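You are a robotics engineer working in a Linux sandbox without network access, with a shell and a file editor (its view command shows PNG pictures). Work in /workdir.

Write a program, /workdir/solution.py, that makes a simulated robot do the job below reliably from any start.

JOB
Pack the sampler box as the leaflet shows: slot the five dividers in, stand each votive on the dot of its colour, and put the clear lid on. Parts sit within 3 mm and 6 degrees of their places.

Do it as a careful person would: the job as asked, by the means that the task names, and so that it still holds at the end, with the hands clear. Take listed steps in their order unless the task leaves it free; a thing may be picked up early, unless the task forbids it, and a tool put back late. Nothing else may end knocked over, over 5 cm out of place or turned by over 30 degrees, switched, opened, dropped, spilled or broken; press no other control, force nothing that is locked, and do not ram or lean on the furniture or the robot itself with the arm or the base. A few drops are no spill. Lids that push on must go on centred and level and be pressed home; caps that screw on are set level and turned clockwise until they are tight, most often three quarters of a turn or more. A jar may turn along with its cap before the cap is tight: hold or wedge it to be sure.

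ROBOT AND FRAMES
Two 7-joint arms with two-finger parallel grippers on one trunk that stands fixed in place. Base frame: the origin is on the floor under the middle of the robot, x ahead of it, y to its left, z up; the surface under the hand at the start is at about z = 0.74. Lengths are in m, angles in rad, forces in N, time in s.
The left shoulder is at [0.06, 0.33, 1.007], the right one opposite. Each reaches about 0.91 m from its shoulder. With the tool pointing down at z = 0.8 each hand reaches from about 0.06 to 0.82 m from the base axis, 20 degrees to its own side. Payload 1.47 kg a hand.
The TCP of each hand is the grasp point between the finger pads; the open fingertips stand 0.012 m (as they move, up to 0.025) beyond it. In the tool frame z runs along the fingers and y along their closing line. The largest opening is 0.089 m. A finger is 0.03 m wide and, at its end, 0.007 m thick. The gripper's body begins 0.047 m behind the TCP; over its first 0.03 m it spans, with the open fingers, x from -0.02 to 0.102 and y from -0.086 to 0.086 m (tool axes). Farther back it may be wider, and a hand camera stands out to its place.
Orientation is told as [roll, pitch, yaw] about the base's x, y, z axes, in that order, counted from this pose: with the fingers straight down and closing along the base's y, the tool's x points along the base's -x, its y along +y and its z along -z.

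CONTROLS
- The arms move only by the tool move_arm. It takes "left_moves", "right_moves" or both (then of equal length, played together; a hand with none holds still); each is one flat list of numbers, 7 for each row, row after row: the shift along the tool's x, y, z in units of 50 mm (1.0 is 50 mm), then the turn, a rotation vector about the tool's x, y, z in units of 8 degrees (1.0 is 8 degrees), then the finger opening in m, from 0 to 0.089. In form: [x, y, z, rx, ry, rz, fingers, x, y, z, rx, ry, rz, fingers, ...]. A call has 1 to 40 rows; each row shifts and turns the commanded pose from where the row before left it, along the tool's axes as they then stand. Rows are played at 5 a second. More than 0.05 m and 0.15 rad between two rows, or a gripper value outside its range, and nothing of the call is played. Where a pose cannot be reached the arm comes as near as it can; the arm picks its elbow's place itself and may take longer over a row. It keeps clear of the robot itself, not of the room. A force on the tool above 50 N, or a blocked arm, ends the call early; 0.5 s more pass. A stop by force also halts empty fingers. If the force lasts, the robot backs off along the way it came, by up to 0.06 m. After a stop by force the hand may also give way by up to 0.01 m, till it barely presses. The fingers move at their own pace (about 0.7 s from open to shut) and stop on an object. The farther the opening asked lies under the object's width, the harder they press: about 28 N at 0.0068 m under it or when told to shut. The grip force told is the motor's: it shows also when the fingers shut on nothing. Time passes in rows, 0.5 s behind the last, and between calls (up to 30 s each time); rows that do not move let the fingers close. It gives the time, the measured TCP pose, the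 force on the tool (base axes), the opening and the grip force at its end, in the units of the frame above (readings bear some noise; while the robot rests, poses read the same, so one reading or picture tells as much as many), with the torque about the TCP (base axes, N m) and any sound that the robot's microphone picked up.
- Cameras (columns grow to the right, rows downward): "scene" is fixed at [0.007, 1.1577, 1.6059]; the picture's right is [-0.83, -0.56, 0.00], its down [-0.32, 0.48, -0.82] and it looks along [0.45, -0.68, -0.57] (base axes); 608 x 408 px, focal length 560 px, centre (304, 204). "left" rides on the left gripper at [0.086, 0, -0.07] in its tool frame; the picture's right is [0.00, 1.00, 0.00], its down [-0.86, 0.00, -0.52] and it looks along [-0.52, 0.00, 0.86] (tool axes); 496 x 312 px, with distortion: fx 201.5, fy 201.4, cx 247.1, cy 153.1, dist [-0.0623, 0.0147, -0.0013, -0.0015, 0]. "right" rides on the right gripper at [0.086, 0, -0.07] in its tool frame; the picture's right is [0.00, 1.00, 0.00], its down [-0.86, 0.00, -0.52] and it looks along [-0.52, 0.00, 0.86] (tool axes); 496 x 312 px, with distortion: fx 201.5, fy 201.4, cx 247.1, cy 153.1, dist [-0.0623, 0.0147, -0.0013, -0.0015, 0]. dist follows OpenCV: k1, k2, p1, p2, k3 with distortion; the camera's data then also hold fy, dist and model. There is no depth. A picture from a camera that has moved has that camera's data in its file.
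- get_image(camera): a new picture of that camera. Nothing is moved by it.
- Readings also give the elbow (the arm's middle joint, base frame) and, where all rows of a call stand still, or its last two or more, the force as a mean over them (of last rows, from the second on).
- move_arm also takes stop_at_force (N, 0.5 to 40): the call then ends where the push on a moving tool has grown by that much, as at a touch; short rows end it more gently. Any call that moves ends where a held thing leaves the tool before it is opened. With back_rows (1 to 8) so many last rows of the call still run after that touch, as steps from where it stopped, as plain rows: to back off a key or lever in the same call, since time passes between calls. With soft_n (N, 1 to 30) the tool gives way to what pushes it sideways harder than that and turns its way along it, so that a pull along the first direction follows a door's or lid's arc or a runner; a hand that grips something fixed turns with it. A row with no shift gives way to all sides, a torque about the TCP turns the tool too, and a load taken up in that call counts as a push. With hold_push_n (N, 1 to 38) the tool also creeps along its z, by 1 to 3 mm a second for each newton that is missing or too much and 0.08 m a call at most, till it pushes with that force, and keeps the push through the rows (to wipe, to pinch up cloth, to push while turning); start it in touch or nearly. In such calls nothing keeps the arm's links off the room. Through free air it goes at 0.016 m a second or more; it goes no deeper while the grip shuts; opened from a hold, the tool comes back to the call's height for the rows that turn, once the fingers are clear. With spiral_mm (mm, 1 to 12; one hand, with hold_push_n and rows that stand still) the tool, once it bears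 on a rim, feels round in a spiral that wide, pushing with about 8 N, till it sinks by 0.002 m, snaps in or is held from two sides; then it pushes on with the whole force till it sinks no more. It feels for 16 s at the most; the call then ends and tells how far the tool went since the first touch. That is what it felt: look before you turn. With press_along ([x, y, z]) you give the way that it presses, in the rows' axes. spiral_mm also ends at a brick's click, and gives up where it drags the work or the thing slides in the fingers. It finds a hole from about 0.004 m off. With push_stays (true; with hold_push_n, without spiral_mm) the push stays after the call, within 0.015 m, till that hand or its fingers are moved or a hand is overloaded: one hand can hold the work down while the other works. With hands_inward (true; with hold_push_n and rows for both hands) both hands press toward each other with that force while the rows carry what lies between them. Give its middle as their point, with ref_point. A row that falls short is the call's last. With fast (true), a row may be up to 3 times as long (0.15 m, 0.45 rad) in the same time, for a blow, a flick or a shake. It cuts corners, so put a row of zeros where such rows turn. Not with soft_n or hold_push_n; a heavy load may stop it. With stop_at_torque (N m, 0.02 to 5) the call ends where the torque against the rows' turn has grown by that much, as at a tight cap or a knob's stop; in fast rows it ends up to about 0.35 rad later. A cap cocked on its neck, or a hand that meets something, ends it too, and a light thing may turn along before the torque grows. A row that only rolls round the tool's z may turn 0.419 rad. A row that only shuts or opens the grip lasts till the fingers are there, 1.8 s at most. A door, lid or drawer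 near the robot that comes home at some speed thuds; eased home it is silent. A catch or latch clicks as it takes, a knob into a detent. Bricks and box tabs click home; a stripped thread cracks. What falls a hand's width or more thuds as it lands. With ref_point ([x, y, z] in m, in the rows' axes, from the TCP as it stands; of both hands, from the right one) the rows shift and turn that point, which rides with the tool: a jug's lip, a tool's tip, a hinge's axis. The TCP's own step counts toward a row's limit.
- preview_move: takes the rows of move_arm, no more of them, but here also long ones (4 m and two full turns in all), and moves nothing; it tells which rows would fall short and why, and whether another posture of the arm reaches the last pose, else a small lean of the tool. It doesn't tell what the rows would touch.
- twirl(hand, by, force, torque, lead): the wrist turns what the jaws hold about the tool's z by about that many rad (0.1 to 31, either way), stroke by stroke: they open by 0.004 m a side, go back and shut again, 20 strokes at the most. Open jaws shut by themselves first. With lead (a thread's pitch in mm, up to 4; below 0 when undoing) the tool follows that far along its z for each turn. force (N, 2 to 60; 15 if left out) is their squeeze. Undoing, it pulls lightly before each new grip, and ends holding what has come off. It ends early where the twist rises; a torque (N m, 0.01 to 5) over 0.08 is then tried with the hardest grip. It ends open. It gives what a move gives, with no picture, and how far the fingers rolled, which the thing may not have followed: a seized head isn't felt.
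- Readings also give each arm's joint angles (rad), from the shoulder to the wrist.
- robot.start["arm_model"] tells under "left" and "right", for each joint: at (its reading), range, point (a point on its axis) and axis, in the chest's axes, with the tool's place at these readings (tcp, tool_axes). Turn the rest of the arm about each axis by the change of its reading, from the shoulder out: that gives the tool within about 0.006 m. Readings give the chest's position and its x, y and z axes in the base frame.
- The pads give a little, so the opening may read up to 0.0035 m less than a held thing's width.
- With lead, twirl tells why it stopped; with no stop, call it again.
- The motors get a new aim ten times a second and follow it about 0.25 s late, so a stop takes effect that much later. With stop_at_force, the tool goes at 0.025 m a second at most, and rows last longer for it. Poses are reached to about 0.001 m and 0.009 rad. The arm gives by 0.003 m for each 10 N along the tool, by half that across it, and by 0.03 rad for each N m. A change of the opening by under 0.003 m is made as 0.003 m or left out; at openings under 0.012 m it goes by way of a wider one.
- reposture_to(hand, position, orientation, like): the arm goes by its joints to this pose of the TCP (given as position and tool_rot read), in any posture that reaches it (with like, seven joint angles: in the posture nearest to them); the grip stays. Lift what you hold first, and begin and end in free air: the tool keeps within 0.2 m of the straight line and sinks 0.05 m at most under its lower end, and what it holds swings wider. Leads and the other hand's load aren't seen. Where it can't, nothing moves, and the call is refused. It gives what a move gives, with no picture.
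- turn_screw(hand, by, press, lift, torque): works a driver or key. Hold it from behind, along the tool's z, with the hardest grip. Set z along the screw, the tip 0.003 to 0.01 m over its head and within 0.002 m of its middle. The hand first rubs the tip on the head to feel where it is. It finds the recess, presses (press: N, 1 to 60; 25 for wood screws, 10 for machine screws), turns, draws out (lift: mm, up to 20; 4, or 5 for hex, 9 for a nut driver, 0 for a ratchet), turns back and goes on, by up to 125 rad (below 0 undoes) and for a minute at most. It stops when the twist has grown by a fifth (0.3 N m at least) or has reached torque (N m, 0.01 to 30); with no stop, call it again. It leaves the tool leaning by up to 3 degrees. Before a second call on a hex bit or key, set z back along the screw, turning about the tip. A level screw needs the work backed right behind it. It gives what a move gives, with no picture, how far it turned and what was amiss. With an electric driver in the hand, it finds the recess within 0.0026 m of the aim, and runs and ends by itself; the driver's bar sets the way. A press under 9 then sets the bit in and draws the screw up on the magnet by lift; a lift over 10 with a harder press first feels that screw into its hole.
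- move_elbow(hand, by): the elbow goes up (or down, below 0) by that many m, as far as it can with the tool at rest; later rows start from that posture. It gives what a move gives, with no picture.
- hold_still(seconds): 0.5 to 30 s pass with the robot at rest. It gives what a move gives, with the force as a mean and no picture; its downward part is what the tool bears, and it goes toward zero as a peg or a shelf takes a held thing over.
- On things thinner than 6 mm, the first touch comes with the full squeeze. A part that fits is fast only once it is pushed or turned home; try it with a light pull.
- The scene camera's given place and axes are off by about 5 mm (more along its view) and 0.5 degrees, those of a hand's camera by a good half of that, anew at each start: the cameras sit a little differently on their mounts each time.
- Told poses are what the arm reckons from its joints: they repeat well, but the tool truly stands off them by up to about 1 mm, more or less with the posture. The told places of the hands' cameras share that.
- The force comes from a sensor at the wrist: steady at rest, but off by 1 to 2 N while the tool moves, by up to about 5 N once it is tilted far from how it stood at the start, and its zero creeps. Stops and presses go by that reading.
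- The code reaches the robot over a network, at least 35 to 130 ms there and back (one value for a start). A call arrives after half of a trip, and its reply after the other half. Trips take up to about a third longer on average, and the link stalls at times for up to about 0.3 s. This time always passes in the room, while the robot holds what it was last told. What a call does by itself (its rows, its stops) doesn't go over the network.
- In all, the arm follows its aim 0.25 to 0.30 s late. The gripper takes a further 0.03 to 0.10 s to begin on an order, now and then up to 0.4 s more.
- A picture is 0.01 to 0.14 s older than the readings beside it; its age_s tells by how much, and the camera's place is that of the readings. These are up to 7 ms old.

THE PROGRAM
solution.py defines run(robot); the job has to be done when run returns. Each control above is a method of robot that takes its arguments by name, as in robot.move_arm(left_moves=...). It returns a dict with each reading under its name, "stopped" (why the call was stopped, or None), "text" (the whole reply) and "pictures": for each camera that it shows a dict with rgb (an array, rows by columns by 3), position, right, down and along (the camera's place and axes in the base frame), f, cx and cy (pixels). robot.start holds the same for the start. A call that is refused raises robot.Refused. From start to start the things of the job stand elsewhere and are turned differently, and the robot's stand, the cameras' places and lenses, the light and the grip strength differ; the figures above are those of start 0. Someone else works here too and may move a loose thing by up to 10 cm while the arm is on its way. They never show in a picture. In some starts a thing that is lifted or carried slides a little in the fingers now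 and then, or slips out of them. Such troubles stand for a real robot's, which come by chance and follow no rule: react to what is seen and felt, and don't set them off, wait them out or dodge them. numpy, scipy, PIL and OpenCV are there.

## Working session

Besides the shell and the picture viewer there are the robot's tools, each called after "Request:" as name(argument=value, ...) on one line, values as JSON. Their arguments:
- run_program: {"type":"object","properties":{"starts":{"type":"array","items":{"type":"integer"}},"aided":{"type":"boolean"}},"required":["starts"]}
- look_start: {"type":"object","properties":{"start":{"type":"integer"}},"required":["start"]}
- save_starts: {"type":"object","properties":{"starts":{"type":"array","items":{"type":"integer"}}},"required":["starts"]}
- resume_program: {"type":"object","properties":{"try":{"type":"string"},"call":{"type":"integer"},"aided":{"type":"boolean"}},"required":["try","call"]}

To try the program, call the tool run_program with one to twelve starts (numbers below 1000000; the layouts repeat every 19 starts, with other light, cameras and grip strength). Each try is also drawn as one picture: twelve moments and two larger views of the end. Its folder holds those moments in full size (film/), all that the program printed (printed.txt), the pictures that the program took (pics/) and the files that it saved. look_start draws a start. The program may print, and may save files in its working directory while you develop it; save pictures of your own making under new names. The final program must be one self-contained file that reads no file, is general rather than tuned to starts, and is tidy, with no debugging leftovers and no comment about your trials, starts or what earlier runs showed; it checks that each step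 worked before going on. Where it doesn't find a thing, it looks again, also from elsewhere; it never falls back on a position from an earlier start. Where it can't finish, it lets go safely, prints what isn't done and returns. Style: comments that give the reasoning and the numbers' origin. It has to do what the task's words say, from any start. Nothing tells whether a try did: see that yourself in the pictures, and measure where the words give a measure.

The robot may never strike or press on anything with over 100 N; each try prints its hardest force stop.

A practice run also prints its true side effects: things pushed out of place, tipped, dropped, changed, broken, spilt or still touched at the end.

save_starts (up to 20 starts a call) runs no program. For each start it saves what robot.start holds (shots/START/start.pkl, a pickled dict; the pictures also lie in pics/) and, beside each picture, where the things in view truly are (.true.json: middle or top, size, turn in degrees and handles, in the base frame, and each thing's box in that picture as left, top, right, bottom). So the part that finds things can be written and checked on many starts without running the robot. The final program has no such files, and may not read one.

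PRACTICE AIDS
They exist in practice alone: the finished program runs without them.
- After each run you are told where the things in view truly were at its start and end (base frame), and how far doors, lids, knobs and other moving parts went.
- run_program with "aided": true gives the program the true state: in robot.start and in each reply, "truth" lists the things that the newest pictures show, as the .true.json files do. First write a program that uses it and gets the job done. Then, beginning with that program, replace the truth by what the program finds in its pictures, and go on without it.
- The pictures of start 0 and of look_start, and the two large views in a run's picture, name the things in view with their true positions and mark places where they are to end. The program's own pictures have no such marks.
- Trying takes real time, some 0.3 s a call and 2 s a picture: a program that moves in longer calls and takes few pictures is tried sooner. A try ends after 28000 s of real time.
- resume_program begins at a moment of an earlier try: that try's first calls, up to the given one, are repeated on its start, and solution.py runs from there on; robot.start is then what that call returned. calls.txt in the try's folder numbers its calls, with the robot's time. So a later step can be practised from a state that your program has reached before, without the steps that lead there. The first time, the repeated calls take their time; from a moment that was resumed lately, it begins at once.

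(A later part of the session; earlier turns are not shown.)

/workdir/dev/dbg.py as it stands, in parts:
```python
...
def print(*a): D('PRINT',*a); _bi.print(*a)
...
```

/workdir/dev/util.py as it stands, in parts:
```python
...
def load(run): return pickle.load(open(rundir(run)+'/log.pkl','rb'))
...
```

Request:
run_program(starts=[546,547,548,549,551,553,555,558,559,562,565,584])

```text
start 546: the program ran to its end; ended at 967 s after 466 calls; force stops 0; side effects: none; picture: runs/053_start546/film.png
truly, at the start (base frame, m): sampler box middle [0.612, -0.098, 0.757], turned -81.0 degrees; long divider middle [0.719, -0.373, 0.762], turned -90.0 degrees; long divider middle [0.688, -0.373, 0.762], turned -90.0 degrees; short divider middle [0.657, -0.373, 0.762], turned -90.0 degrees; short divider middle [0.626, -0.373, 0.762], turned -90.0 degrees; short divider middle [0.595, -0.373, 0.762], turned -90.0 degrees; votive middle [0.676, 0.22, 0.773], turned -90.0 degrees; votive middle [0.904, 0.276, 0.765], turned 71.0 degrees; votive middle [0.609, 0.153, 0.773], turned -90.0 degrees; votive middle [0.743, 0.22, 0.773], turned -90.0 degrees; votive middle [0.76, 0.059, 0.773], turned 158.0 degrees; votive middle [0.676, 0.153, 0.773], turned -90.0 degrees; votive middle [0.654, 0.34, 0.765], turned 9.0 degrees; votive middle [0.609, 0.086, 0.773], turned -90.0 degrees; votive middle [0.743, 0.153, 0.773], turned -90.0 degrees; votive middle [0.609, 0.22, 0.773], turned -90.0 degrees
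truly, at the end (base frame, m): sampler box middle [0.615, -0.098, 0.757], turned -81.0 degrees; long divider middle [0.589, -0.102, 0.761], turned 98.0 degrees; long divider middle [0.641, -0.094, 0.761], turned 98.0 degrees; short divider middle [0.608, -0.047, 0.761], turned 8.0 degrees; short divider middle [0.615, -0.098, 0.761], turned 8.0 degrees; short divider middle [0.623, -0.149, 0.761], turned 9.0 degrees; votive middle [0.576, -0.183, 0.772], turned -110.0 degrees; votive middle [0.566, -0.132, 0.772], turned 76.0 degrees; votive middle [0.67, -0.116, 0.772], turned -119.0 degrees; votive middle [0.679, -0.167, 0.772], turned -147.0 degrees; votive middle [0.605, -0.022, 0.772], turned 143.0 degrees; votive middle [0.62, -0.124, 0.772], turned -111.0 degrees; votive middle [0.611, -0.072, 0.772], turned -27.0 degrees; votive middle [0.627, -0.175, 0.772], turned -108.0 degrees; votive middle [0.553, -0.029, 0.772], turned -9.0 degrees; votive middle [0.559, -0.08, 0.772], turned -114.0 degrees
slot in divider 2: the fingers met something on the way down
stand votive 7 (white) on its dot: the fingers did not find the part
The box is packed and closed.

start 547: the program ran to its end; ended at 751 s after 375 calls; force stops 0; side effects: none; picture: runs/053_start547/film.png
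truly, at the start (base frame, m): sampler box middle [0.552, -0.137, 0.757], turned 177.0 degrees; long divider middle [0.669, -0.423, 0.762], turned -90.0 degrees; long divider middle [0.638, -0.423, 0.762], turned -90.0 degrees; short divider middle [0.607, -0.423, 0.762], turned -90.0 degrees; short divider middle [0.576, -0.423, 0.762], turned -90.0 degrees; short divider middle [0.545, -0.423, 0.762], turned -90.0 degrees; votive middle [0.626, 0.17, 0.773], turned -90.0 degrees; votive middle [0.693, 0.036, 0.773], turned -90.0 degrees; votive middle [0.559, 0.103, 0.773], turned -90.0 degrees; votive middle [0.693, 0.17, 0.773], turned -90.0 degrees; votive middle [0.76, 0.057, 0.773], turned 54.0 degrees; votive middle [0.626, 0.103, 0.773], turned -90.0 degrees; votive middle [0.666, 0.29, 0.765], turned 32.0 degrees; votive middle [0.559, 0.036, 0.773], turned -90.0 degrees; votive middle [0.693, 0.103, 0.773], turned -90.0 degrees; votive middle [0.559, 0.17, 0.773], turned -90.0 degrees
truly, at the end (base frame, m): sampler box middle [0.553, -0.137, 0.757], turned 177.0 degrees; long divider middle [0.552, -0.163, 0.761], turned -3.0 degrees; long divider middle [0.554, -0.111, 0.761], turned -3.0 degrees; short divider middle [0.501, -0.134, 0.761], turned -93.0 degrees; short divider middle [0.553, -0.137, 0.761], turned -93.0 degrees; short divider middle [0.605, -0.139, 0.761], turned -93.0 degrees; votive middle [0.478, -0.082, 0.772], turned -123.0 degrees; votive middle [0.53, -0.084, 0.772], turned -75.0 degrees; votive middle [0.582, -0.086, 0.772], turned -99.0 degrees; votive middle [0.472, -0.186, 0.772], turned -126.0 degrees; votive middle [0.475, -0.133, 0.772], turned 117.0 degrees; votive middle [0.579, -0.138, 0.772], turned -27.0 degrees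; votive middle [0.527, -0.135, 0.772], turned 77.0 degrees; votive middle [0.63, -0.141, 0.772], turned -120.0 degrees; votive middle [0.633, -0.089, 0.772], turned -115.0 degrees; votive middle [0.525, -0.187, 0.772], turned -30.0 degrees
The box is packed and closed.

start 548: the program ran to its end; ended at 937 s after 446 calls; force stops 0; side effects: none; picture: runs/053_start548/film.png
truly, at the start (base frame, m): sampler box middle [0.639, -0.119, 0.757], turned 174.0 degrees; long divider middle [0.669, -0.373, 0.762], turned -90.0 degrees; long divider middle [0.638, -0.373, 0.762], turned -90.0 degrees; short divider middle [0.607, -0.373, 0.762], turned -90.0 degrees; short divider middle [0.576, -0.373, 0.762], turned -90.0 degrees; short divider middle [0.545, -0.373, 0.762], turned -90.0 degrees; votive middle [0.618, 0.221, 0.773], turned -89.0 degrees; votive middle [0.736, 0.067, 0.773], turned -41.0 degrees; votive middle [0.553, 0.153, 0.773], turned -89.0 degrees; votive middle [0.685, 0.223, 0.773], turned -89.0 degrees; votive middle [0.687, 0.335, 0.765], turned -65.0 degrees; votive middle [0.62, 0.154, 0.773], turned -89.0 degrees; votive middle [0.766, 0.309, 0.765], turned 139.0 degrees; votive middle [0.554, 0.086, 0.773], turned -89.0 degrees; votive middle [0.687, 0.156, 0.773], turned -89.0 degrees; votive middle [0.551, 0.22, 0.773], turned -89.0 degrees
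truly, at the end (base frame, m): sampler box middle [0.641, -0.119, 0.757], turned 174.0 degrees; long divider middle [0.639, -0.145, 0.761], turned -6.0 degrees; long divider middle [0.644, -0.093, 0.761], turned -6.0 degrees; short divider middle [0.59, -0.113, 0.761], turned -96.0 degrees; short divider middle [0.641, -0.119, 0.761], turned -96.0 degrees; short divider middle [0.693, -0.124, 0.761], turned -96.0 degrees; votive middle [0.569, -0.059, 0.772], turned -113.0 degrees; votive middle [0.661, -0.174, 0.772], turned -31.0 degrees; votive middle [0.673, -0.07, 0.772], turned -73.0 degrees; votive middle [0.559, -0.162, 0.772], turned -41.0 degrees; votive middle [0.564, -0.11, 0.772], turned -26.0 degrees; votive middle [0.668, -0.121, 0.772], turned -92.0 degrees; votive middle [0.615, -0.116, 0.772], turned 88.0 degrees; votive middle [0.719, -0.126, 0.772], turned -83.0 degrees; votive middle [0.723, -0.075, 0.772], turned -80.0 degrees; votive middle [0.611, -0.168, 0.772], turned 172.0 degrees
The box is packed and closed.

start 549: the program ran to its end; ended at 1002 s after 484 calls; force stops 0; side effects: none; picture: runs/053_start549/film.png
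truly, at the start (base frame, m): sampler box middle [0.656, -0.037, 0.757], turned 167.0 degrees; long divider middle [0.67, -0.325, 0.762], turned -86.0 degrees; long divider middle [0.639, -0.327, 0.762], turned -86.0 degrees; short divider middle [0.608, -0.33, 0.762], turned -86.0 degrees; short divider middle [0.577, -0.332, 0.762], turned -86.0 degrees; short divider middle [0.546, -0.334, 0.762], turned -86.0 degrees; votive middle [0.626, 0.27, 0.773], turned -90.0 degrees; votive middle [0.693, 0.136, 0.773], turned -90.0 degrees; votive middle [0.559, 0.203, 0.773], turned -90.0 degrees; votive middle [0.693, 0.27, 0.773], turned -90.0 degrees; votive middle [0.76, 0.136, 0.773], turned -90.0 degrees; votive middle [0.626, 0.203, 0.773], turned -90.0 degrees; votive middle [0.818, 0.35, 0.765], turned -109.0 degrees; votive middle [0.559, 0.136, 0.773], turned -90.0 degrees; votive middle [0.693, 0.203, 0.773], turned -90.0 degrees; votive middle [0.559, 0.27, 0.773], turned -90.0 degrees
truly, at the end (base frame, m): sampler box middle [0.655, -0.039, 0.757], turned 165.0 degrees; long divider middle [0.648, -0.063, 0.761], turned -15.0 degrees; long divider middle [0.661, -0.013, 0.761], turned -15.0 degrees; short divider middle [0.604, -0.025, 0.761], turned 75.0 degrees; short divider middle [0.655, -0.038, 0.761], turned 75.0 degrees; short divider middle [0.704, -0.052, 0.761], turned 75.0 degrees; votive middle [0.593, 0.032, 0.772], turned -111.0 degrees; votive middle [0.667, -0.095, 0.772], turned -96.0 degrees; votive middle [0.694, 0.005, 0.772], turned -93.0 degrees; votive middle [0.566, -0.068, 0.772], turned -56.0 degrees; votive middle [0.58, -0.017, 0.772], turned 153.0 degrees; votive middle [0.68, -0.045, 0.772], turned -105.0 degrees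; votive middle [0.63, -0.032, 0.772], turned -82.0 degrees; votive middle [0.729, -0.058, 0.772], turned -96.0 degrees; votive middle [0.743, -0.008, 0.772], turned -93.0 degrees; votive middle [0.615, -0.081, 0.772], turned 130.0 degrees
slot in divider 1: the divider did not go home
slot in divider 2: the divider did not go home
slot in divider 2: the divider did not go home
The box is packed and closed.

start 551: the program ran to its end; ended at 932 s after 458 calls; force stops 0; side effects: none; picture: runs/053_start551/film.png
truly, at the start (base frame, m): sampler box middle [0.575, 0.094, 0.757], turned -83.0 degrees; long divider middle [0.619, -0.173, 0.762], turned -90.0 degrees; long divider middle [0.588, -0.173, 0.762], turned -90.0 degrees; short divider middle [0.557, -0.173, 0.762], turned -90.0 degrees; short divider middle [0.526, -0.173, 0.762], turned -90.0 degrees; short divider middle [0.495, -0.173, 0.762], turned -90.0 degrees; votive middle [0.577, 0.42, 0.773], turned -90.0 degrees; votive middle [0.644, 0.286, 0.773], turned -90.0 degrees; votive middle [0.51, 0.353, 0.773], turned -90.0 degrees; votive middle [0.644, 0.42, 0.773], turned -90.0 degrees; votive middle [0.742, 0.265, 0.773], turned -10.0 degrees; votive middle [0.577, 0.353, 0.773], turned -90.0 degrees; votive middle [0.806, 0.451, 0.765], turned 96.0 degrees; votive middle [0.51, 0.286, 0.773], turned -90.0 degrees; votive middle [0.644, 0.353, 0.773], turned -90.0 degrees; votive middle [0.51, 0.42, 0.773], turned -90.0 degrees
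truly, at the end (base frame, m): sampler box middle [0.574, 0.094, 0.757], turned -83.0 degrees; long divider middle [0.548, 0.091, 0.761], turned 97.0 degrees; long divider middle [0.6, 0.097, 0.761], turned 97.0 degrees; short divider middle [0.569, 0.146, 0.761], turned 7.0 degrees; short divider middle [0.574, 0.094, 0.761], turned 7.0 degrees; short divider middle [0.58, 0.043, 0.761], turned -173.0 degrees; votive middle [0.532, 0.011, 0.772], turned -132.0 degrees; votive middle [0.624, 0.126, 0.772], turned -121.0 degrees; votive middle [0.63, 0.074, 0.772], turned -140.0 degrees; votive middle [0.515, 0.165, 0.772], turned -45.0 degrees; votive middle [0.565, 0.172, 0.772], turned -42.0 degrees; votive middle [0.578, 0.068, 0.772], turned -137.0 degrees; votive middle [0.572, 0.12, 0.772], turned 178.0 degrees; votive middle [0.584, 0.016, 0.772], turned -114.0 degrees; votive middle [0.636, 0.023, 0.772], turned -120.0 degrees; votive middle [0.52, 0.114, 0.772], turned -51.0 degrees
The box is packed and closed.

start 553: the program ran to its end; ended at 909 s after 420 calls; force stops 0; side effects: none; picture: runs/053_start553/film.png
truly, at the start (base frame, m): sampler box middle [0.586, -0.048, 0.757], turned 175.0 degrees; long divider middle [0.669, -0.323, 0.762], turned -90.0 degrees; long divider middle [0.638, -0.323, 0.762], turned -90.0 degrees; short divider middle [0.607, -0.323, 0.762], turned -90.0 degrees; short divider middle [0.576, -0.323, 0.762], turned -90.0 degrees; short divider middle [0.545, -0.323, 0.762], turned -90.0 degrees; votive middle [0.626, 0.27, 0.773], turned -90.0 degrees; votive middle [0.819, 0.199, 0.769], turned -85.0 degrees; votive middle [0.559, 0.203, 0.773], turned -90.0 degrees; votive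 middle [0.693, 0.27, 0.773], turned -90.0 degrees; votive middle [0.776, 0.125, 0.773], turned 42.0 degrees; votive middle [0.626, 0.203, 0.773], turned -90.0 degrees; votive middle [0.779, 0.263, 0.773], turned 100.0 degrees; votive middle [0.559, 0.136, 0.773], turned -90.0 degrees; votive middle [0.693, 0.203, 0.773], turned -90.0 degrees; votive middle [0.559, 0.27, 0.773], turned -90.0 degrees
truly, at the end (base frame, m): sampler box middle [0.586, -0.047, 0.757], turned 175.0 degrees; long divider middle [0.584, -0.073, 0.761], turned -5.0 degrees; long divider middle [0.588, -0.021, 0.761], turned -5.0 degrees; short divider middle [0.535, -0.043, 0.761], turned 85.0 degrees; short divider middle [0.586, -0.047, 0.761], turned 85.0 degrees; short divider middle [0.638, -0.051, 0.761], turned 85.0 degrees; votive middle [0.514, 0.012, 0.772], turned -102.0 degrees; votive middle [0.608, -0.1, 0.772], turned -92.0 degrees; votive middle [0.616, 0.001, 0.772], turned -102.0 degrees; votive middle [0.504, -0.092, 0.772], turned -42.0 degrees; votive middle [0.664, -0.055, 0.772], turned -4.0 degrees; votive middle [0.612, -0.049, 0.772], turned -36.0 degrees; votive middle [0.56, -0.045, 0.772], turned 146.0 degrees; votive middle [0.51, -0.041, 0.772], turned -30.0 degrees; votive middle [0.668, -0.002, 0.772], turned -105.0 degrees; votive middle [0.556, -0.096, 0.772], turned 139.0 degrees
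The box is packed and closed.

start 555: the program ran to its end; ended at 762 s after 382 calls; force stops 0; side effects: none; picture: runs/053_start555/film.png
truly, at the start (base frame, m): sampler box middle [0.551, 0.058, 0.757], turned 3.0 degrees; long divider middle [0.669, -0.223, 0.762], turned -90.0 degrees; long divider middle [0.638, -0.223, 0.762], turned -90.0 degrees; short divider middle [0.607, -0.223, 0.762], turned -90.0 degrees; short divider middle [0.576, -0.223, 0.762], turned -90.0 degrees; short divider middle [0.545, -0.223, 0.762], turned -90.0 degrees; votive middle [0.626, 0.37, 0.773], turned -90.0 degrees; votive middle [0.693, 0.236, 0.773], turned -90.0 degrees; votive middle [0.559, 0.303, 0.773], turned -90.0 degrees; votive middle [0.693, 0.37, 0.773], turned -90.0 degrees; votive middle [0.782, 0.27, 0.773], turned 168.0 degrees; votive middle [0.626, 0.303, 0.773], turned -90.0 degrees; votive middle [0.78, 0.35, 0.773], turned 105.0 degrees; votive middle [0.559, 0.236, 0.773], turned -90.0 degrees; votive middle [0.693, 0.303, 0.773], turned -90.0 degrees; votive middle [0.559, 0.37, 0.773], turned -90.0 degrees
truly, at the end (base frame, m): sampler box middle [0.553, 0.058, 0.757], turned 3.0 degrees; long divider middle [0.551, 0.084, 0.761], turned 3.0 degrees; long divider middle [0.554, 0.032, 0.761], turned 3.0 degrees; short divider middle [0.605, 0.061, 0.761], turned 93.0 degrees; short divider middle [0.553, 0.058, 0.761], turned 93.0 degrees; short divider middle [0.501, 0.055, 0.761], turned 93.0 degrees; votive middle [0.633, 0.01, 0.772], turned -120.0 degrees; votive middle [0.581, 0.008, 0.772], turned -93.0 degrees; votive middle [0.529, 0.005, 0.772], turned -105.0 degrees; votive middle [0.627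, 0.114, 0.772], turned -138.0 degrees; votive middle [0.63, 0.063, 0.772], turned 93.0 degrees; votive middle [0.527, 0.057, 0.772], turned -39.0 degrees; votive middle [0.579, 0.06, 0.772], turned 150.0 degrees; votive middle [0.474, 0.054, 0.772], turned -126.0 degrees; votive middle [0.478, 0.003, 0.772], turned -96.0 degrees; votive middle [0.577, 0.112, 0.772], turned -135.0 degrees
The box is packed and closed.

start 558: the program ran to its end; ended at 755 s after 373 calls; force stops 0; side effects: none; picture: runs/053_start558/film.png
truly, at the start (base frame, m): sampler box middle [0.584, 0.034, 0.757], turned -176.0 degrees; long divider middle [0.669, -0.223, 0.762], turned -90.0 degrees; long divider middle [0.638, -0.223, 0.762], turned -90.0 degrees; short divider middle [0.607, -0.223, 0.762], turned -90.0 degrees; short divider middle [0.576, -0.223, 0.762], turned -90.0 degrees; short divider middle [0.545, -0.223, 0.762], turned -90.0 degrees; votive middle [0.627, 0.37, 0.773], turned -90.0 degrees; votive middle [0.694, 0.236, 0.773], turned -90.0 degrees; votive middle [0.56, 0.303, 0.773], turned -90.0 degrees; votive middle [0.694, 0.37, 0.773], turned -90.0 degrees; votive middle [0.818, 0.232, 0.769], turned 0.0 degrees; votive middle [0.627, 0.303, 0.773], turned -90.0 degrees; votive middle [0.793, 0.327, 0.773], turned 38.0 degrees; votive middle [0.56, 0.236, 0.773], turned -90.0 degrees; votive middle [0.694, 0.303, 0.773], turned -90.0 degrees; votive middle [0.56, 0.37, 0.773], turned -90.0 degrees
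truly, at the end (base frame, m): sampler box middle [0.586, 0.033, 0.757], turned -176.0 degrees; long divider middle [0.584, 0.059, 0.761], turned 4.0 degrees; long divider middle [0.588, 0.007, 0.761], turned 4.0 degrees; short divider middle [0.638, 0.037, 0.761], turned -86.0 degrees; short divider middle [0.586, 0.033, 0.761], turned 94.0 degrees; short divider middle [0.534, 0.029, 0.761], turned 94.0 degrees; votive middle [0.667, -0.013, 0.772], turned -85.0 degrees; votive middle [0.694, 0.236, 0.773], turned -90.0 degrees; votive middle [0.563, -0.02, 0.772], turned -123.0 degrees; votive middle [0.694, 0.37, 0.773], turned -90.0 degrees; votive middle [0.818, 0.232, 0.769], turned 0.0 degrees; votive middle [0.627, 0.303, 0.773], turned -90.0 degrees; votive middle [0.793, 0.327, 0.773], turned 38.0 degrees; votive middle [0.56, 0.236, 0.773], turned -90.0 degrees; votive middle [0.513, -0.024, 0.772], turned -96.0 degrees; votive middle [0.56, 0.37, 0.773], turned -90.0 degrees
slot in divider 1: the right arm: stopped in row 6 (right hand): the held thing left the tool; the commanded pose is now the measured one
stand votive 4 (red) on its dot: the votive is no longer where it was
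stand votive 4 (red) on its dot: the votive met something on the way down
stand votive 4 (red) on its dot: the votive is no longer where it was
stand votive 4 (red) on its dot: the votive met something on the way down
stand votive 4 (red) on its dot: the votive is no longer where it was
stand votive 4 (red) on its dot: the votive met something on the way down
Not finished: could not stand votive 4 (red) on its dot. Dividers in: 5 of 5; votives on their dots: 3 of 12; lid not on.

start 559: the program ran to its end; ended at 839 s after 408 calls; force stops 0; side effects: none; picture: runs/053_start559/film.png
truly, at the start (base frame, m): sampler box middle [0.555, -0.045, 0.757], turned -79.0 degrees; long divider middle [0.619, -0.323, 0.762], turned -90.0 degrees; long divider middle [0.588, -0.323, 0.762], turned -90.0 degrees; short divider middle [0.557, -0.323, 0.762], turned -90.0 degrees; short divider middle [0.526, -0.323, 0.762], turned -90.0 degrees; short divider middle [0.495, -0.323, 0.762], turned -90.0 degrees; votive middle [0.577, 0.27, 0.773], turned -90.0 degrees; votive middle [0.646, 0.126, 0.773], turned 96.0 degrees; votive middle [0.51, 0.203, 0.773], turned -90.0 degrees; votive middle [0.644, 0.27, 0.773], turned -90.0 degrees; votive middle [0.711, 0.136, 0.773], turned -90.0 degrees; votive middle [0.577, 0.203, 0.773], turned -90.0 degrees; votive middle [0.74, 0.296, 0.773], turned -81.0 degrees; votive middle [0.51, 0.136, 0.773], turned -90.0 degrees; votive middle [0.644, 0.203, 0.773], turned -90.0 degrees; votive middle [0.51, 0.27, 0.773], turned -90.0 degrees
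truly, at the end (base frame, m): sampler box middle [0.555, -0.046, 0.757], turned -79.0 degrees; long divider middle [0.53, -0.05, 0.761], turned 101.0 degrees; long divider middle [0.581, -0.041, 0.761], turned 101.0 degrees; short divider middle [0.546, 0.006, 0.761], turned 10.0 degrees; short divider middle [0.555, -0.046, 0.761], turned 10.0 degrees; short divider middle [0.565, -0.097, 0.761], turned 10.0 degrees; votive middle [0.519, -0.133, 0.772], turned -99.0 degrees; votive middle [0.602, -0.011, 0.772], turned 78.0 degrees; votive middle [0.612, -0.062, 0.772], turned -114.0 degrees; votive middle [0.49, 0.021, 0.772], turned -123.0 degrees; votive middle [0.57, -0.122, 0.772], turned -105.0 degrees; votive middle [0.56, -0.07, 0.772], turned -113.0 degrees; votive middle [0.551, -0.018, 0.772], turned -169.0 degrees; votive middle [0.542, 0.029, 0.772], turned -106.0 degrees; votive middle [0.622, -0.112, 0.772], turned -108.0 degrees; votive middle [0.501, -0.029, 0.772], turned -24.0 degrees
stand votive 5 (purple) on its dot: the fingers did not find the part
The box is packed and closed.

start 562: the program ran to its end; ended at 788 s after 385 calls; force stops 0; side effects: none; picture: runs/053_start562/film.png
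truly, at the start (base frame, m): sampler box middle [0.558, -0.056, 0.757], turned -90.0 degrees; long divider middle [0.619, -0.323, 0.762], turned -90.0 degrees; long divider middle [0.588, -0.323, 0.762], turned -90.0 degrees; short divider middle [0.557, -0.323, 0.762], turned -90.0 degrees; short divider middle [0.526, -0.323, 0.762], turned -90.0 degrees; short divider middle [0.495, -0.323, 0.762], turned -90.0 degrees; votive middle [0.577, 0.27, 0.773], turned -90.0 degrees; votive middle [0.658, 0.344, 0.765], turned -76.0 degrees; votive middle [0.51, 0.203, 0.773], turned -90.0 degrees; votive middle [0.644, 0.27, 0.773], turned -90.0 degrees; votive middle [0.711, 0.136, 0.773], turned -90.0 degrees; votive middle [0.577, 0.203, 0.773], turned -90.0 degrees; votive middle [0.805, 0.355, 0.765], turned -18.0 degrees; votive middle [0.51, 0.136, 0.773], turned -90.0 degrees; votive middle [0.644, 0.203, 0.773], turned -90.0 degrees; votive middle [0.51, 0.27, 0.773], turned -90.0 degrees
truly, at the end (base frame, m): sampler box middle [0.558, -0.056, 0.757], turned -90.0 degrees; long divider middle [0.532, -0.056, 0.761], turned -90.0 degrees; long divider middle [0.584, -0.056, 0.761], turned -90.0 degrees; short divider middle [0.558, -0.004, 0.761], turned 0.0 degrees; short divider middle [0.558, -0.055, 0.761], turned 0.0 degrees; short divider middle [0.558, -0.107, 0.761], turned 0.0 degrees; votive middle [0.507, -0.134, 0.772], turned -123.0 degrees; votive middle [0.505, -0.081, 0.772], turned -125.0 degrees; votive middle [0.61, -0.082, 0.772], turned -124.0 degrees; votive middle [0.505, 0.022, 0.772], turned 141.0 degrees; votive middle [0.559, 0.021, 0.772], turned -117.0 degrees; votive middle [0.558, -0.082, 0.772], turned -30.0 degrees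; votive middle [0.558, -0.03, 0.772], turned -60.0 degrees; votive middle [0.558, -0.134, 0.772], turned -105.0 degrees; votive middle [0.611, -0.134, 0.772], turned -109.0 degrees; votive middle [0.506, -0.03, 0.772], turned -126.0 degrees
The box is packed and closed.

start 565: the program ran to its end; ended at 936 s after 452 calls; force stops 0; side effects: none; picture: runs/053_start565/film.png
truly, at the start (base frame, m): sampler box middle [0.612, -0.098, 0.757], turned -81.0 degrees; long divider middle [0.719, -0.373, 0.762], turned -90.0 degrees; long divider middle [0.688, -0.373, 0.762], turned -90.0 degrees; short divider middle [0.657, -0.373, 0.762], turned -90.0 degrees; short divider middle [0.626, -0.373, 0.762], turned -90.0 degrees; short divider middle [0.595, -0.373, 0.762], turned -90.0 degrees; votive middle [0.676, 0.22, 0.773], turned -90.0 degrees; votive middle [0.904, 0.276, 0.765], turned 71.0 degrees; votive middle [0.609, 0.153, 0.773], turned -90.0 degrees; votive middle [0.743, 0.22, 0.773], turned -90.0 degrees; votive middle [0.76, 0.059, 0.773], turned 158.0 degrees; votive middle [0.676, 0.153, 0.773], turned -90.0 degrees; votive middle [0.654, 0.34, 0.765], turned 9.0 degrees; votive middle [0.609, 0.086, 0.773], turned -90.0 degrees; votive middle [0.743, 0.153, 0.773], turned -90.0 degrees; votive middle [0.609, 0.22, 0.773], turned -90.0 degrees
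truly, at the end (base frame, m): sampler box middle [0.612, -0.099, 0.757], turned -81.0 degrees; long divider middle [0.587, -0.103, 0.761], turned 98.0 degrees; long divider middle [0.638, -0.095, 0.761], turned 98.0 degrees; short divider middle [0.604, -0.048, 0.761], turned 9.0 degrees; short divider middle [0.612, -0.099, 0.761], turned 9.0 degrees; short divider middle [0.62, -0.15, 0.761], turned 9.0 degrees; votive middle [0.572, -0.184, 0.772], turned -99.0 degrees; votive middle [0.566, -0.132, 0.772], turned 86.0 degrees; votive middle [0.669, -0.118, 0.772], turned -96.0 degrees; votive middle [0.674, -0.168, 0.772], turned -101.0 degrees; votive middle [0.601, -0.022, 0.772], turned 144.0 degrees; votive middle [0.616, -0.126, 0.772], turned -111.0 degrees; votive middle [0.608, -0.074, 0.772], turned -27.0 degrees; votive middle [0.624, -0.176, 0.772], turned -105.0 degrees; votive middle [0.55, -0.03, 0.772], turned -132.0 degrees; votive middle [0.558, -0.081, 0.772], turned -114.0 degrees
The box is packed and closed.

start 584: the program ran to its end; ended at 935 s after 452 calls; force stops 0; side effects: none; picture: runs/053_start584/film.png
truly, at the start (base frame, m): sampler box middle [0.612, -0.098, 0.757], turned -81.0 degrees; long divider middle [0.719, -0.373, 0.762], turned -90.0 degrees; long divider middle [0.688, -0.373, 0.762], turned -90.0 degrees; short divider middle [0.657, -0.373, 0.762], turned -90.0 degrees; short divider middle [0.626, -0.373, 0.762], turned -90.0 degrees; short divider middle [0.595, -0.373, 0.762], turned -90.0 degrees; votive middle [0.676, 0.22, 0.773], turned -90.0 degrees; votive middle [0.904, 0.276, 0.765], turned 71.0 degrees; votive middle [0.609, 0.153, 0.773], turned -90.0 degrees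; votive middle [0.743, 0.22, 0.773], turned -90.0 degrees; votive middle [0.76, 0.059, 0.773], turned 158.0 degrees; votive middle [0.676, 0.153, 0.773], turned -90.0 degrees; votive middle [0.654, 0.34, 0.765], turned 9.0 degrees; votive middle [0.609, 0.086, 0.773], turned -90.0 degrees; votive middle [0.743, 0.153, 0.773], turned -90.0 degrees; votive middle [0.609, 0.22, 0.773], turned -90.0 degrees
truly, at the end (base frame, m): sampler box middle [0.612, -0.097, 0.757], turned -81.0 degrees; long divider middle [0.586, -0.101, 0.761], turned 99.0 degrees; long divider middle [0.638, -0.093, 0.761], turned 99.0 degrees; short divider middle [0.604, -0.046, 0.761], turned 9.0 degrees; short divider middle [0.612, -0.097, 0.761], turned 9.0 degrees; short divider middle [0.62, -0.149, 0.761], turned 9.0 degrees; votive middle [0.572, -0.182, 0.772], turned -111.0 degrees; votive middle [0.565, -0.131, 0.772], turned 65.0 degrees; votive middle [0.666, -0.115, 0.772], turned -120.0 degrees; votive middle [0.675, -0.165, 0.772], turned -126.0 degrees; votive middle [0.601, -0.021, 0.772], turned 143.0 degrees; votive middle [0.616, -0.123, 0.772], turned -111.0 degrees; votive middle [0.608, -0.071, 0.772], turned -30.0 degrees; votive middle [0.624, -0.174, 0.772], turned -99.0 degrees; votive middle [0.549, -0.028, 0.772], turned -63.0 degrees; votive middle [0.557, -0.079, 0.772], turned -111.0 degrees
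stand votive 1 (blue) on its dot: the fingers did not find the part
The box is packed and closed.
```

```bash
cd /workdir/runs/053_start558; wc -l calls.txt; ls pics/*.png | wc -l; ls pics/*.png | tail -70 | xargs -n1 basename | tr '\n' ' '; grep -n "D(" /workdir/solution.py
```

```text
373 calls.txt
116
164_right.png 166_right.png 168_right.png 170_right.png 172_right.png 174_right.png 181_right.png 185_left.png 187_left.png 195_left.png 197_left.png 203_left.png 206_left.png 208_left.png 210_left.png 213_left.png 220_left.png 222_left.png 228_left.png 230_left.png 232_left.png 240_left.png 242_left.png 247_left.png 249_left.png 257_left.png 259_left.png 264_left.png 267_left.png 269_left.png 271_left.png 273_left.png 276_left.png 279_left.png 286_left.png 288_left.png 294_left.png 297_left.png 303_left.png 305_left.png 307_left.png 310_left.png 313_left.png 315_left.png 322_left.png 324_left.png 331_left.png 333_left.png 339_left.png 341_left.png 344_left.png 351_left.png 353_left.png 358_left.png 360_left.png 362_left.png 365_left.png 367_left.png 370_left.png 372_left.png 379_left.png 381_left.png 388_left.png 390_left.png 396_left.png 398_left.png 400_left.png 408_left.png 410_left.png 415_left.png 642:        spin = cv2.getRotationMatrix2D((middle, middle), -np.degrees(yaw), 1)
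```

View /workdir/runs/053_start558/film.png

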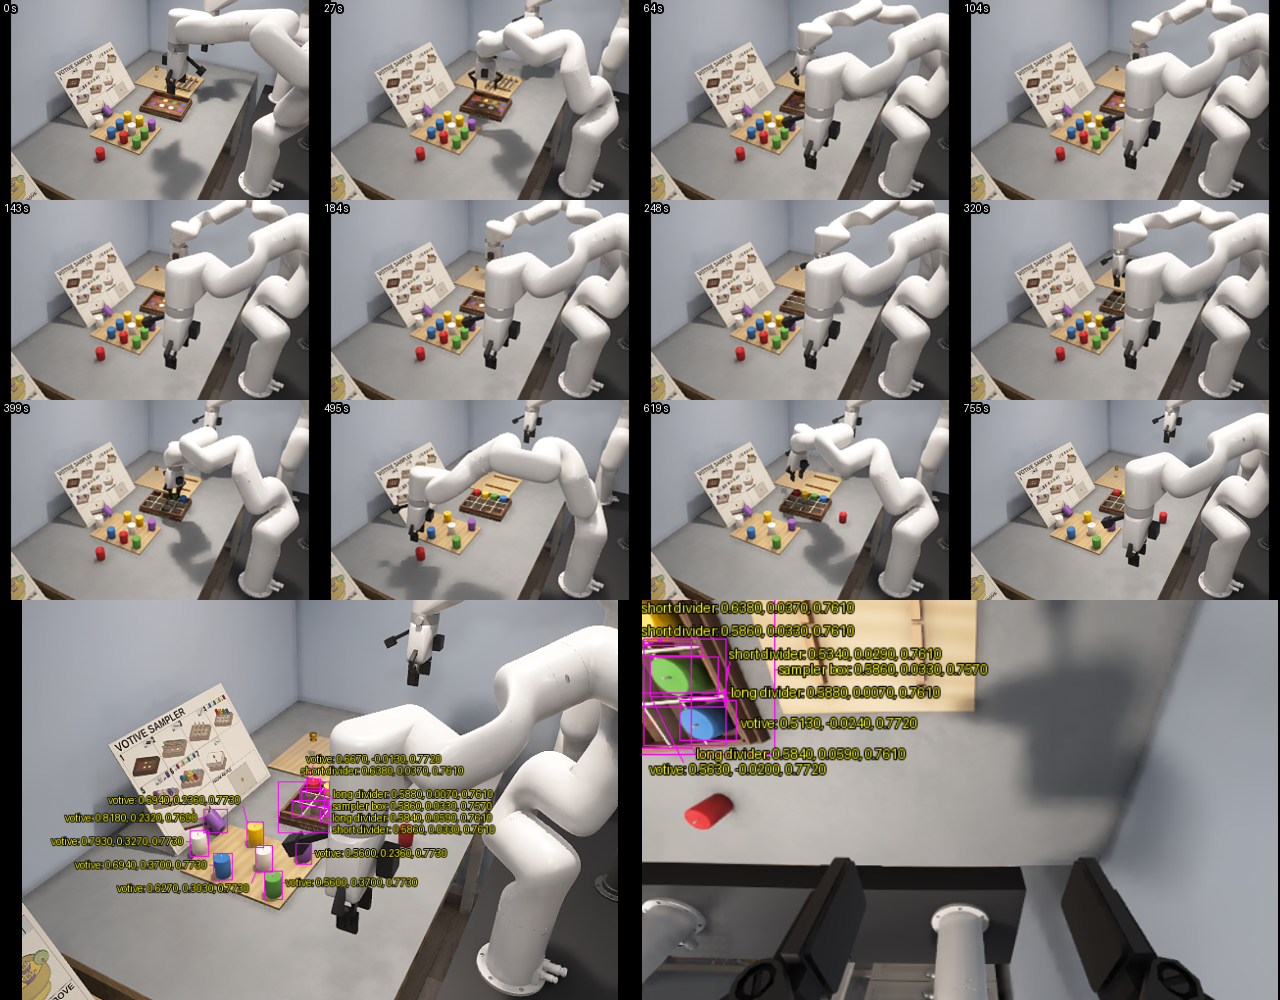

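```bash
cd /workdir/runs/053_start558; python3 - <<'E'
import json,glob,cv2,numpy as np
ns=[264,267,269,271,273,276,279,286,288,294,297,303,305,307,310,313,315,322,324,331]
ims=[]
for n in ns:
    f=f'pics/{n}_left.png'
    j=json.load(open(f[:-4]+'.json')); print(n,j['position'],j['along'])
    im=cv2.imread(f); cv2.putText(im,str(n),(5,20),0,0.6,(0,0,255),2); ims.append(im)
cv2.imwrite('/workdir/v/f558.png',np.vstack([np.hstack(ims[i:i+4]) for i in range(0,20,4)]))
E
```

```text
264 [0.736, -0.0241, 0.9753] [-0.3559, 0.0604, -0.9326]
267 [0.7229, -0.0438, 0.9509] [-0.451, 0.2559, -0.8551]
269 [0.6578, -0.0743, 0.9504] [0.0767, 0.5122, -0.8554]
271 [0.7175, 0.028, 0.9501] [-0.4024, -0.3288, -0.8544]
273 [0.7367, -0.0244, 0.9767] [-0.3539, 0.0604, -0.9333]
276 [0.7235, 0.5153, 0.9451] [-0.4939, -0.1404, -0.8581]
279 [0.7279, 0.511, 0.9681] [-0.3466, -0.0918, -0.9335]
286 [0.7366, -0.0243, 0.9567] [-0.3533, 0.0649, -0.9333]
288 [0.7374, -0.0242, 0.9572] [-0.3602, 0.0611, -0.9309]
294 [0.496, 0.0853, 1.0494] [-0.4472, 0.2499, -0.8588]
297 [0.4382, 0.0449, 0.9584] [-0.3521, 0.0781, -0.9327]
303 [0.7222, -0.0451, 0.9502] [-0.4502, 0.2565, -0.8553]
305 [0.6571, -0.0758, 0.9503] [0.0777, 0.5138, -0.8544]
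307 [0.7169, 0.0272, 0.9499] [-0.4031, -0.3279, -0.8544]
310 [0.7361, -0.0249, 0.9751] [-0.3541, 0.0646, -0.933]
313 [0.4176, 0.0189, 0.9447] [-0.387, 0.3383, -0.8577]
315 [0.3919, -0.0048, 0.966] [-0.1112, 0.3432, -0.9326]
322 [0.7367, -0.0224, 0.9585] [-0.3538, 0.0545, -0.9337]
324 [0.737, -0.0233, 0.958] [-0.3574, 0.0621, -0.9318]
331 [0.4978, 0.0866, 1.0507] [-0.4523, 0.253, -0.8552]
```

View /workdir/v/f558.png

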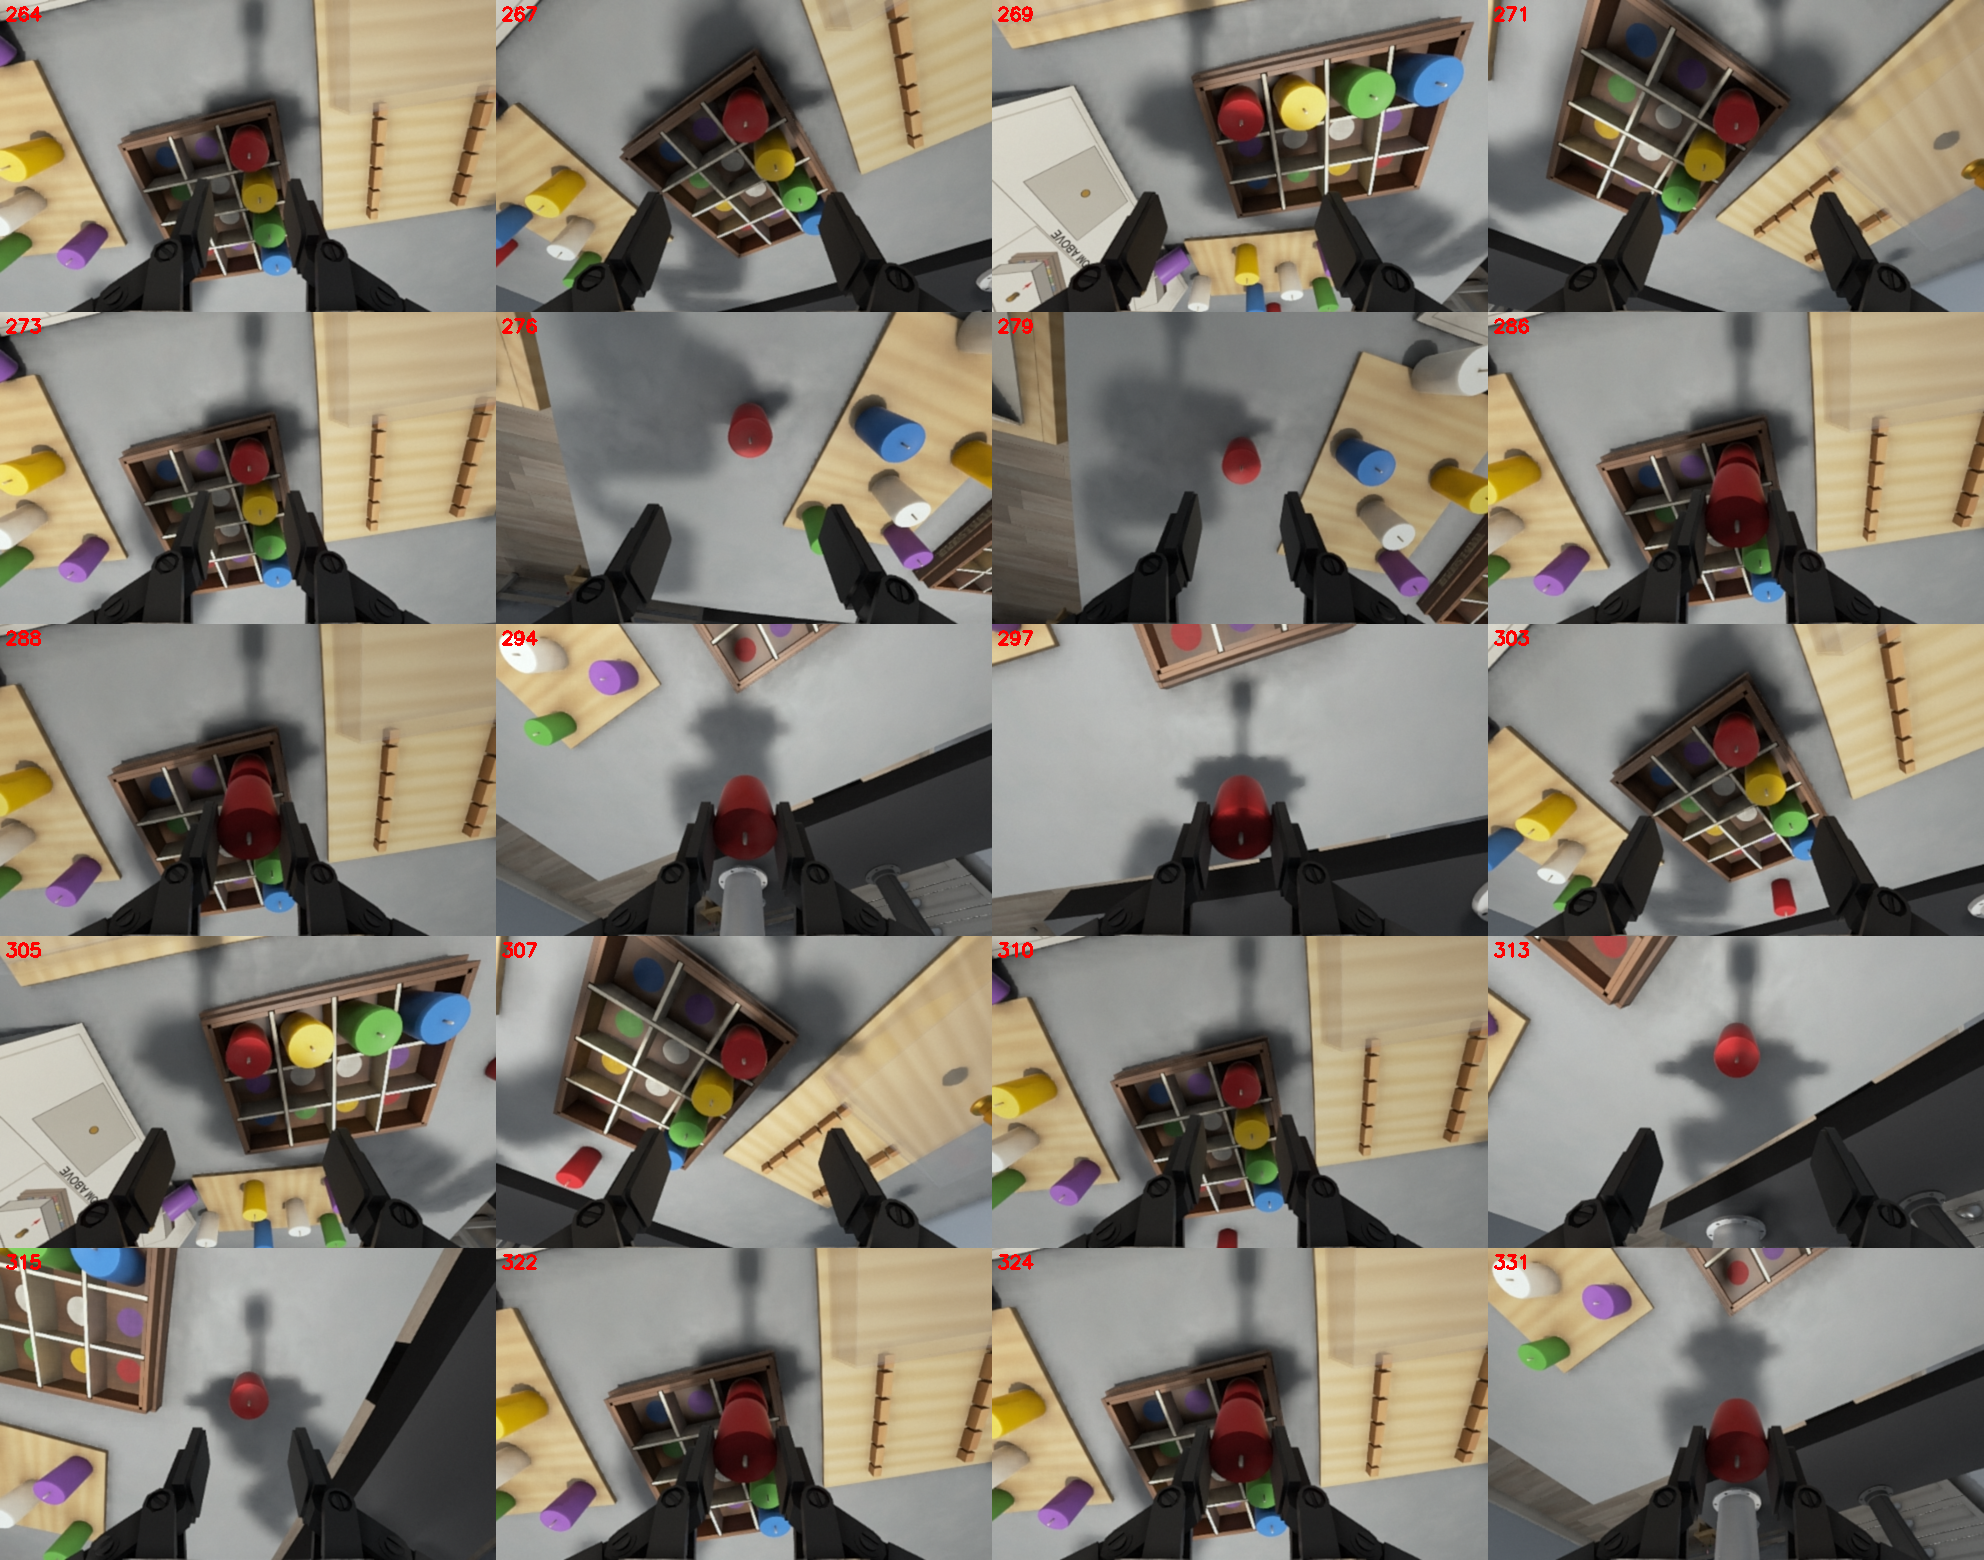

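```bash
cd /workdir/dev; sed -n 52,178p parts/40_votive.py; grep -n "^CELLS" -B3 -A6 parts/*.py; grep -n "def cell_point" -A8 parts/*.py
```

```text
def nearest_votive(votives, colour, place, within):
    near = [votive for votive in votives
            if votive.colour == colour and np.linalg.norm((votive.middle - place)[:2]) < within]
    return min(near, key=lambda votive: np.linalg.norm(votive.middle - place), default=None)


def in_front(view, votive, others):
    """The view without those of the other votives that could hide this one."""
    distance = np.linalg.norm(votive.middle - view.camera.p)
    return view.without([other.hull() for other in others
                         if 0.025 < np.linalg.norm(other.middle - votive.middle) < 0.2
                         and np.linalg.norm(other.middle - view.camera.p) < distance])


def fit_votive(views, guess, spread, error=0.008):
    """Fit a votive's place and axis; spread is for x, y, z and two angles of tilt."""
    axes = axes_along(guess.axis)

    def votive(x):
        return Votive(guess.colour, guess.middle + x[:3], unit(axes @ [x[3], x[4], 1.0]))

    nearest = min(np.linalg.norm(view.camera.p - guess.middle) for view in views)
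    reach = max(error * views[0].focal[0] / nearest, 2.0)
    fit = Fit(views, lambda x, view: votive(x).edges(view), np.zeros(5), spread,
              [*np.geomspace(reach, 2.0, 4)])
    return votive(fit.x), fit


def fit_top(views, guess):
    """Fit the rim of a standing votive's top, which is all that shows of it in the box."""
    fit = Fit(views, lambda x, _: [guess.shifted(np.r_[x, 0.0]).top_edges(40)],
              np.zeros(2), [0.004, 0.004], (5, 3, 2, 2))
    return guess.shifted(np.r_[fit.x, 0.0]), fit


STANDING = [0.01, 0.01, 0.004, 1e-6, 1e-6]
TOPPLED = [0.01, 0.01, 0.008, 0.5, 0.5]
KNOWN_LEVEL = [0.003, 0.003, 0.0002, 0.005, 0.005]
KNOWN_TILT = [0.004, 0.004, 0.0005, 0.01, 0.01]


def wick_shows(view, votive):
    """Whether a line sticks out of the top. A wick stands out by 20 grey levels or more, grain by 7."""
    to_eye = unit(view.camera.p - votive.top)
    across = np.arange(-10, 11)[:, None] * 0.0005 * unit(np.cross(to_eye, votive.axis))
    pixels = view.project(votive.top + np.linspace(0.002, 0.006, 5)[:, None, None] * votive.axis + across)
    colours = view.sample(view.rgb, pixels, cv2.INTER_CUBIC).mean(0)
    ridge = np.sum((colours[6:-6] - colours[:-12]) * (colours[6:-6] - colours[12:]), axis=1)
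    return to_eye @ votive.axis > -0.15 and view.sees(pixels).all() and ridge.max() > 14 ** 2


def colour_spills(view, votive):
    """Whether its colour goes on 4 mm beyond the outline, as where a leaning one is taken for upright."""
    foot, top = votive.foot - 0.004 * votive.axis, votive.top + 0.004 * votive.axis
    pixels = view.project(np.concatenate([
        edges.points[np.broadcast_to(edges.shown, len(edges.points))]
        for edges in cone_edges(view, foot, top, FOOT_RADIUS + 0.004, VOTIVE_RADIUS + 0.004)]))
    spilt = view.sample(view.masks[votive.colour], pixels) * view.sees(pixels)
    return votive.colour != "white" and spilt.mean() > 0.1        # white's mask holds the table as well


def colour_middle(views, guess):
    """The place near the guess that lies most in the middle of its colour in all the views."""
    places = guess.middle + np.array(list(itertools.product(np.arange(-0.024, 0.025, 0.002), repeat=3)))
    merit = 0.0
    for view in views:
        mask = view.masks["bright"] if guess.colour == "white" else view.lax_masks[guess.colour]
        blur = 0.8 * VOTIVE_RADIUS * view.focal[0] / np.linalg.norm(view.camera.p - guess.middle)
        merit += view.sample(cv2.GaussianBlur(mask * view.clear, (0, 0), blur), view.project(places))
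    return places[merit.argmax()]


def fit_any_votive(views, guess):
    """The best fit of a votive near this one, standing or toppled in any direction."""
    def best_of(middles, axes, error):
        tries = [fit_votive(views, Votive(guess.colour, middle, axis),
                            STANDING if abs(axis[2]) == 1 else TOPPLED, error)
                 for middle, axis in itertools.product(middles, axes)]
        return max(tries, key=lambda pair: pair[1].support + 0.1 * (abs(pair[0].axis[2]) > 0.9999)
                   + 0.2 * any(wick_shows(view, pair[0]) for view in views))

    # A toppled votive lies flat or leans on something: 70 degrees is near enough to both.
    votive, fit = best_of([guess.middle, colour_middle(views, guess)],
                          [UP, guess.axis, *unit(ring(8) + 0.36 * UP)], 0.008)
    # Its wick and its taper tell its top from its foot.
    for error in (0.012, 0.004):
        votive, fit = best_of([votive.middle], [UP, -UP, votive.axis, -votive.axis], error)
    return votive, fit


def colour_patches(view, chart, mask):
    """How well a votive's patch of this mask fits at each place (0 to about 0.6).

    Whether it stands or lies, a votive fills a disc 29 mm above the table. Taking off
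    the wider surroundings leaves no peak on a large sheet.
    """
    share = view.sample(view.masks[mask] * view.clear, view.project(chart.points(TABLE + 0.029)))
    return (cv2.GaussianBlur(share, (0, 0), 0.010 / chart.step)
            - cv2.GaussianBlur(share, (0, 0), 0.030 / chart.step))


def white_tops(view, chart):
    """The share of a top's rim that is sharp and lighter within; shadows are soft."""
    pixels = view.project(chart.points(TABLE + 0.054))
    light = np.log(view.sample(view.balanced[..., 2].copy(), pixels) + 0.05)
    white = view.sample(view.masks["white"] * view.clear, pixels)
    within, beyond = VOTIVE_RADIUS - 0.0035, VOTIVE_RADIUS + 0.0025
    share = sum(np.clip(10 * (chart.shifted(light, within * out) - chart.shifted(light, beyond * out)), -1, 1)
                * chart.shifted(white, within * out) for out in ring(20)) / 20
    return cv2.GaussianBlur(share, (0, 0), 0.002 / chart.step)


def votive_hints(view, chart, toppled_white):
    """Standing votives at the places where there seem to be any, the likeliest first."""
    merits = [(colour, colour_patches(view, chart, colour) / 0.27) for colour in PAINTS]
    merits.append(("white", white_tops(view, chart) / 0.72))
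    if toppled_white:
        merits.append(("white", colour_patches(view, chart, "bright") / 0.4))
    hints = []
    for colour, merit in merits:
        peaks = (merit > 1) & (merit == ndimage.maximum_filter(merit, round(0.04 / chart.step)))
        hints += [(merit[i, j], Votive(colour, [*chart.xy[i, j], TABLE + 0.029]))
                  for i, j in np.argwhere(peaks)]
    return [votive for _, votive in sorted(hints, key=lambda hint: -hint[0])]


parts/10_head.py-33-PATTERN = (("blue", "green", "yellow", "red"),
parts/10_head.py-34-           ("purple", "white", "white", "purple"),
parts/10_head.py-35-           ("red", "yellow", "green", "blue"))
parts/10_head.py:36:CELLS = [(np.array([(i - 1.5) * PITCH, (j - 1) * PITCH]), colour)
parts/10_head.py-37-         for j, row in enumerate(PATTERN) for i, colour in enumerate(row)]
parts/10_head.py-38-LONG, SHORT = 0.214, 0.162        # the dividers' lengths
parts/10_head.py-39-DIVIDER_THICK, DIVIDER_HIGH = 0.003, 0.028
parts/10_head.py-40-RAIL_HIGH = 0.012                 # they come standing in two slotted rails
parts/10_head.py-41-# Middle, direction and length of each divider in the box. The long ones are notched
parts/10_head.py-42-# from above and the short ones from below, so the long ones go in first.
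parts/30_box.py:2:def cell_point(box, index, z):
parts/30_box.py-3-    return box @ np.r_[CELLS[index][0], z]
parts/30_box.py-4-
parts/30_box.py-5-
parts/30_box.py-6-def slot_pose(box, index):
parts/30_box.py-7-    """Where a divider belongs: the middle of its top edge, with x along it."""
parts/30_box.py-8-    middle, angle, _ = SLOTS[index]
parts/30_box.py-9-    return box @ flat_pose(*middle, angle, FLOOR + DIVIDER_HIGH)
parts/30_box.py-10-
```

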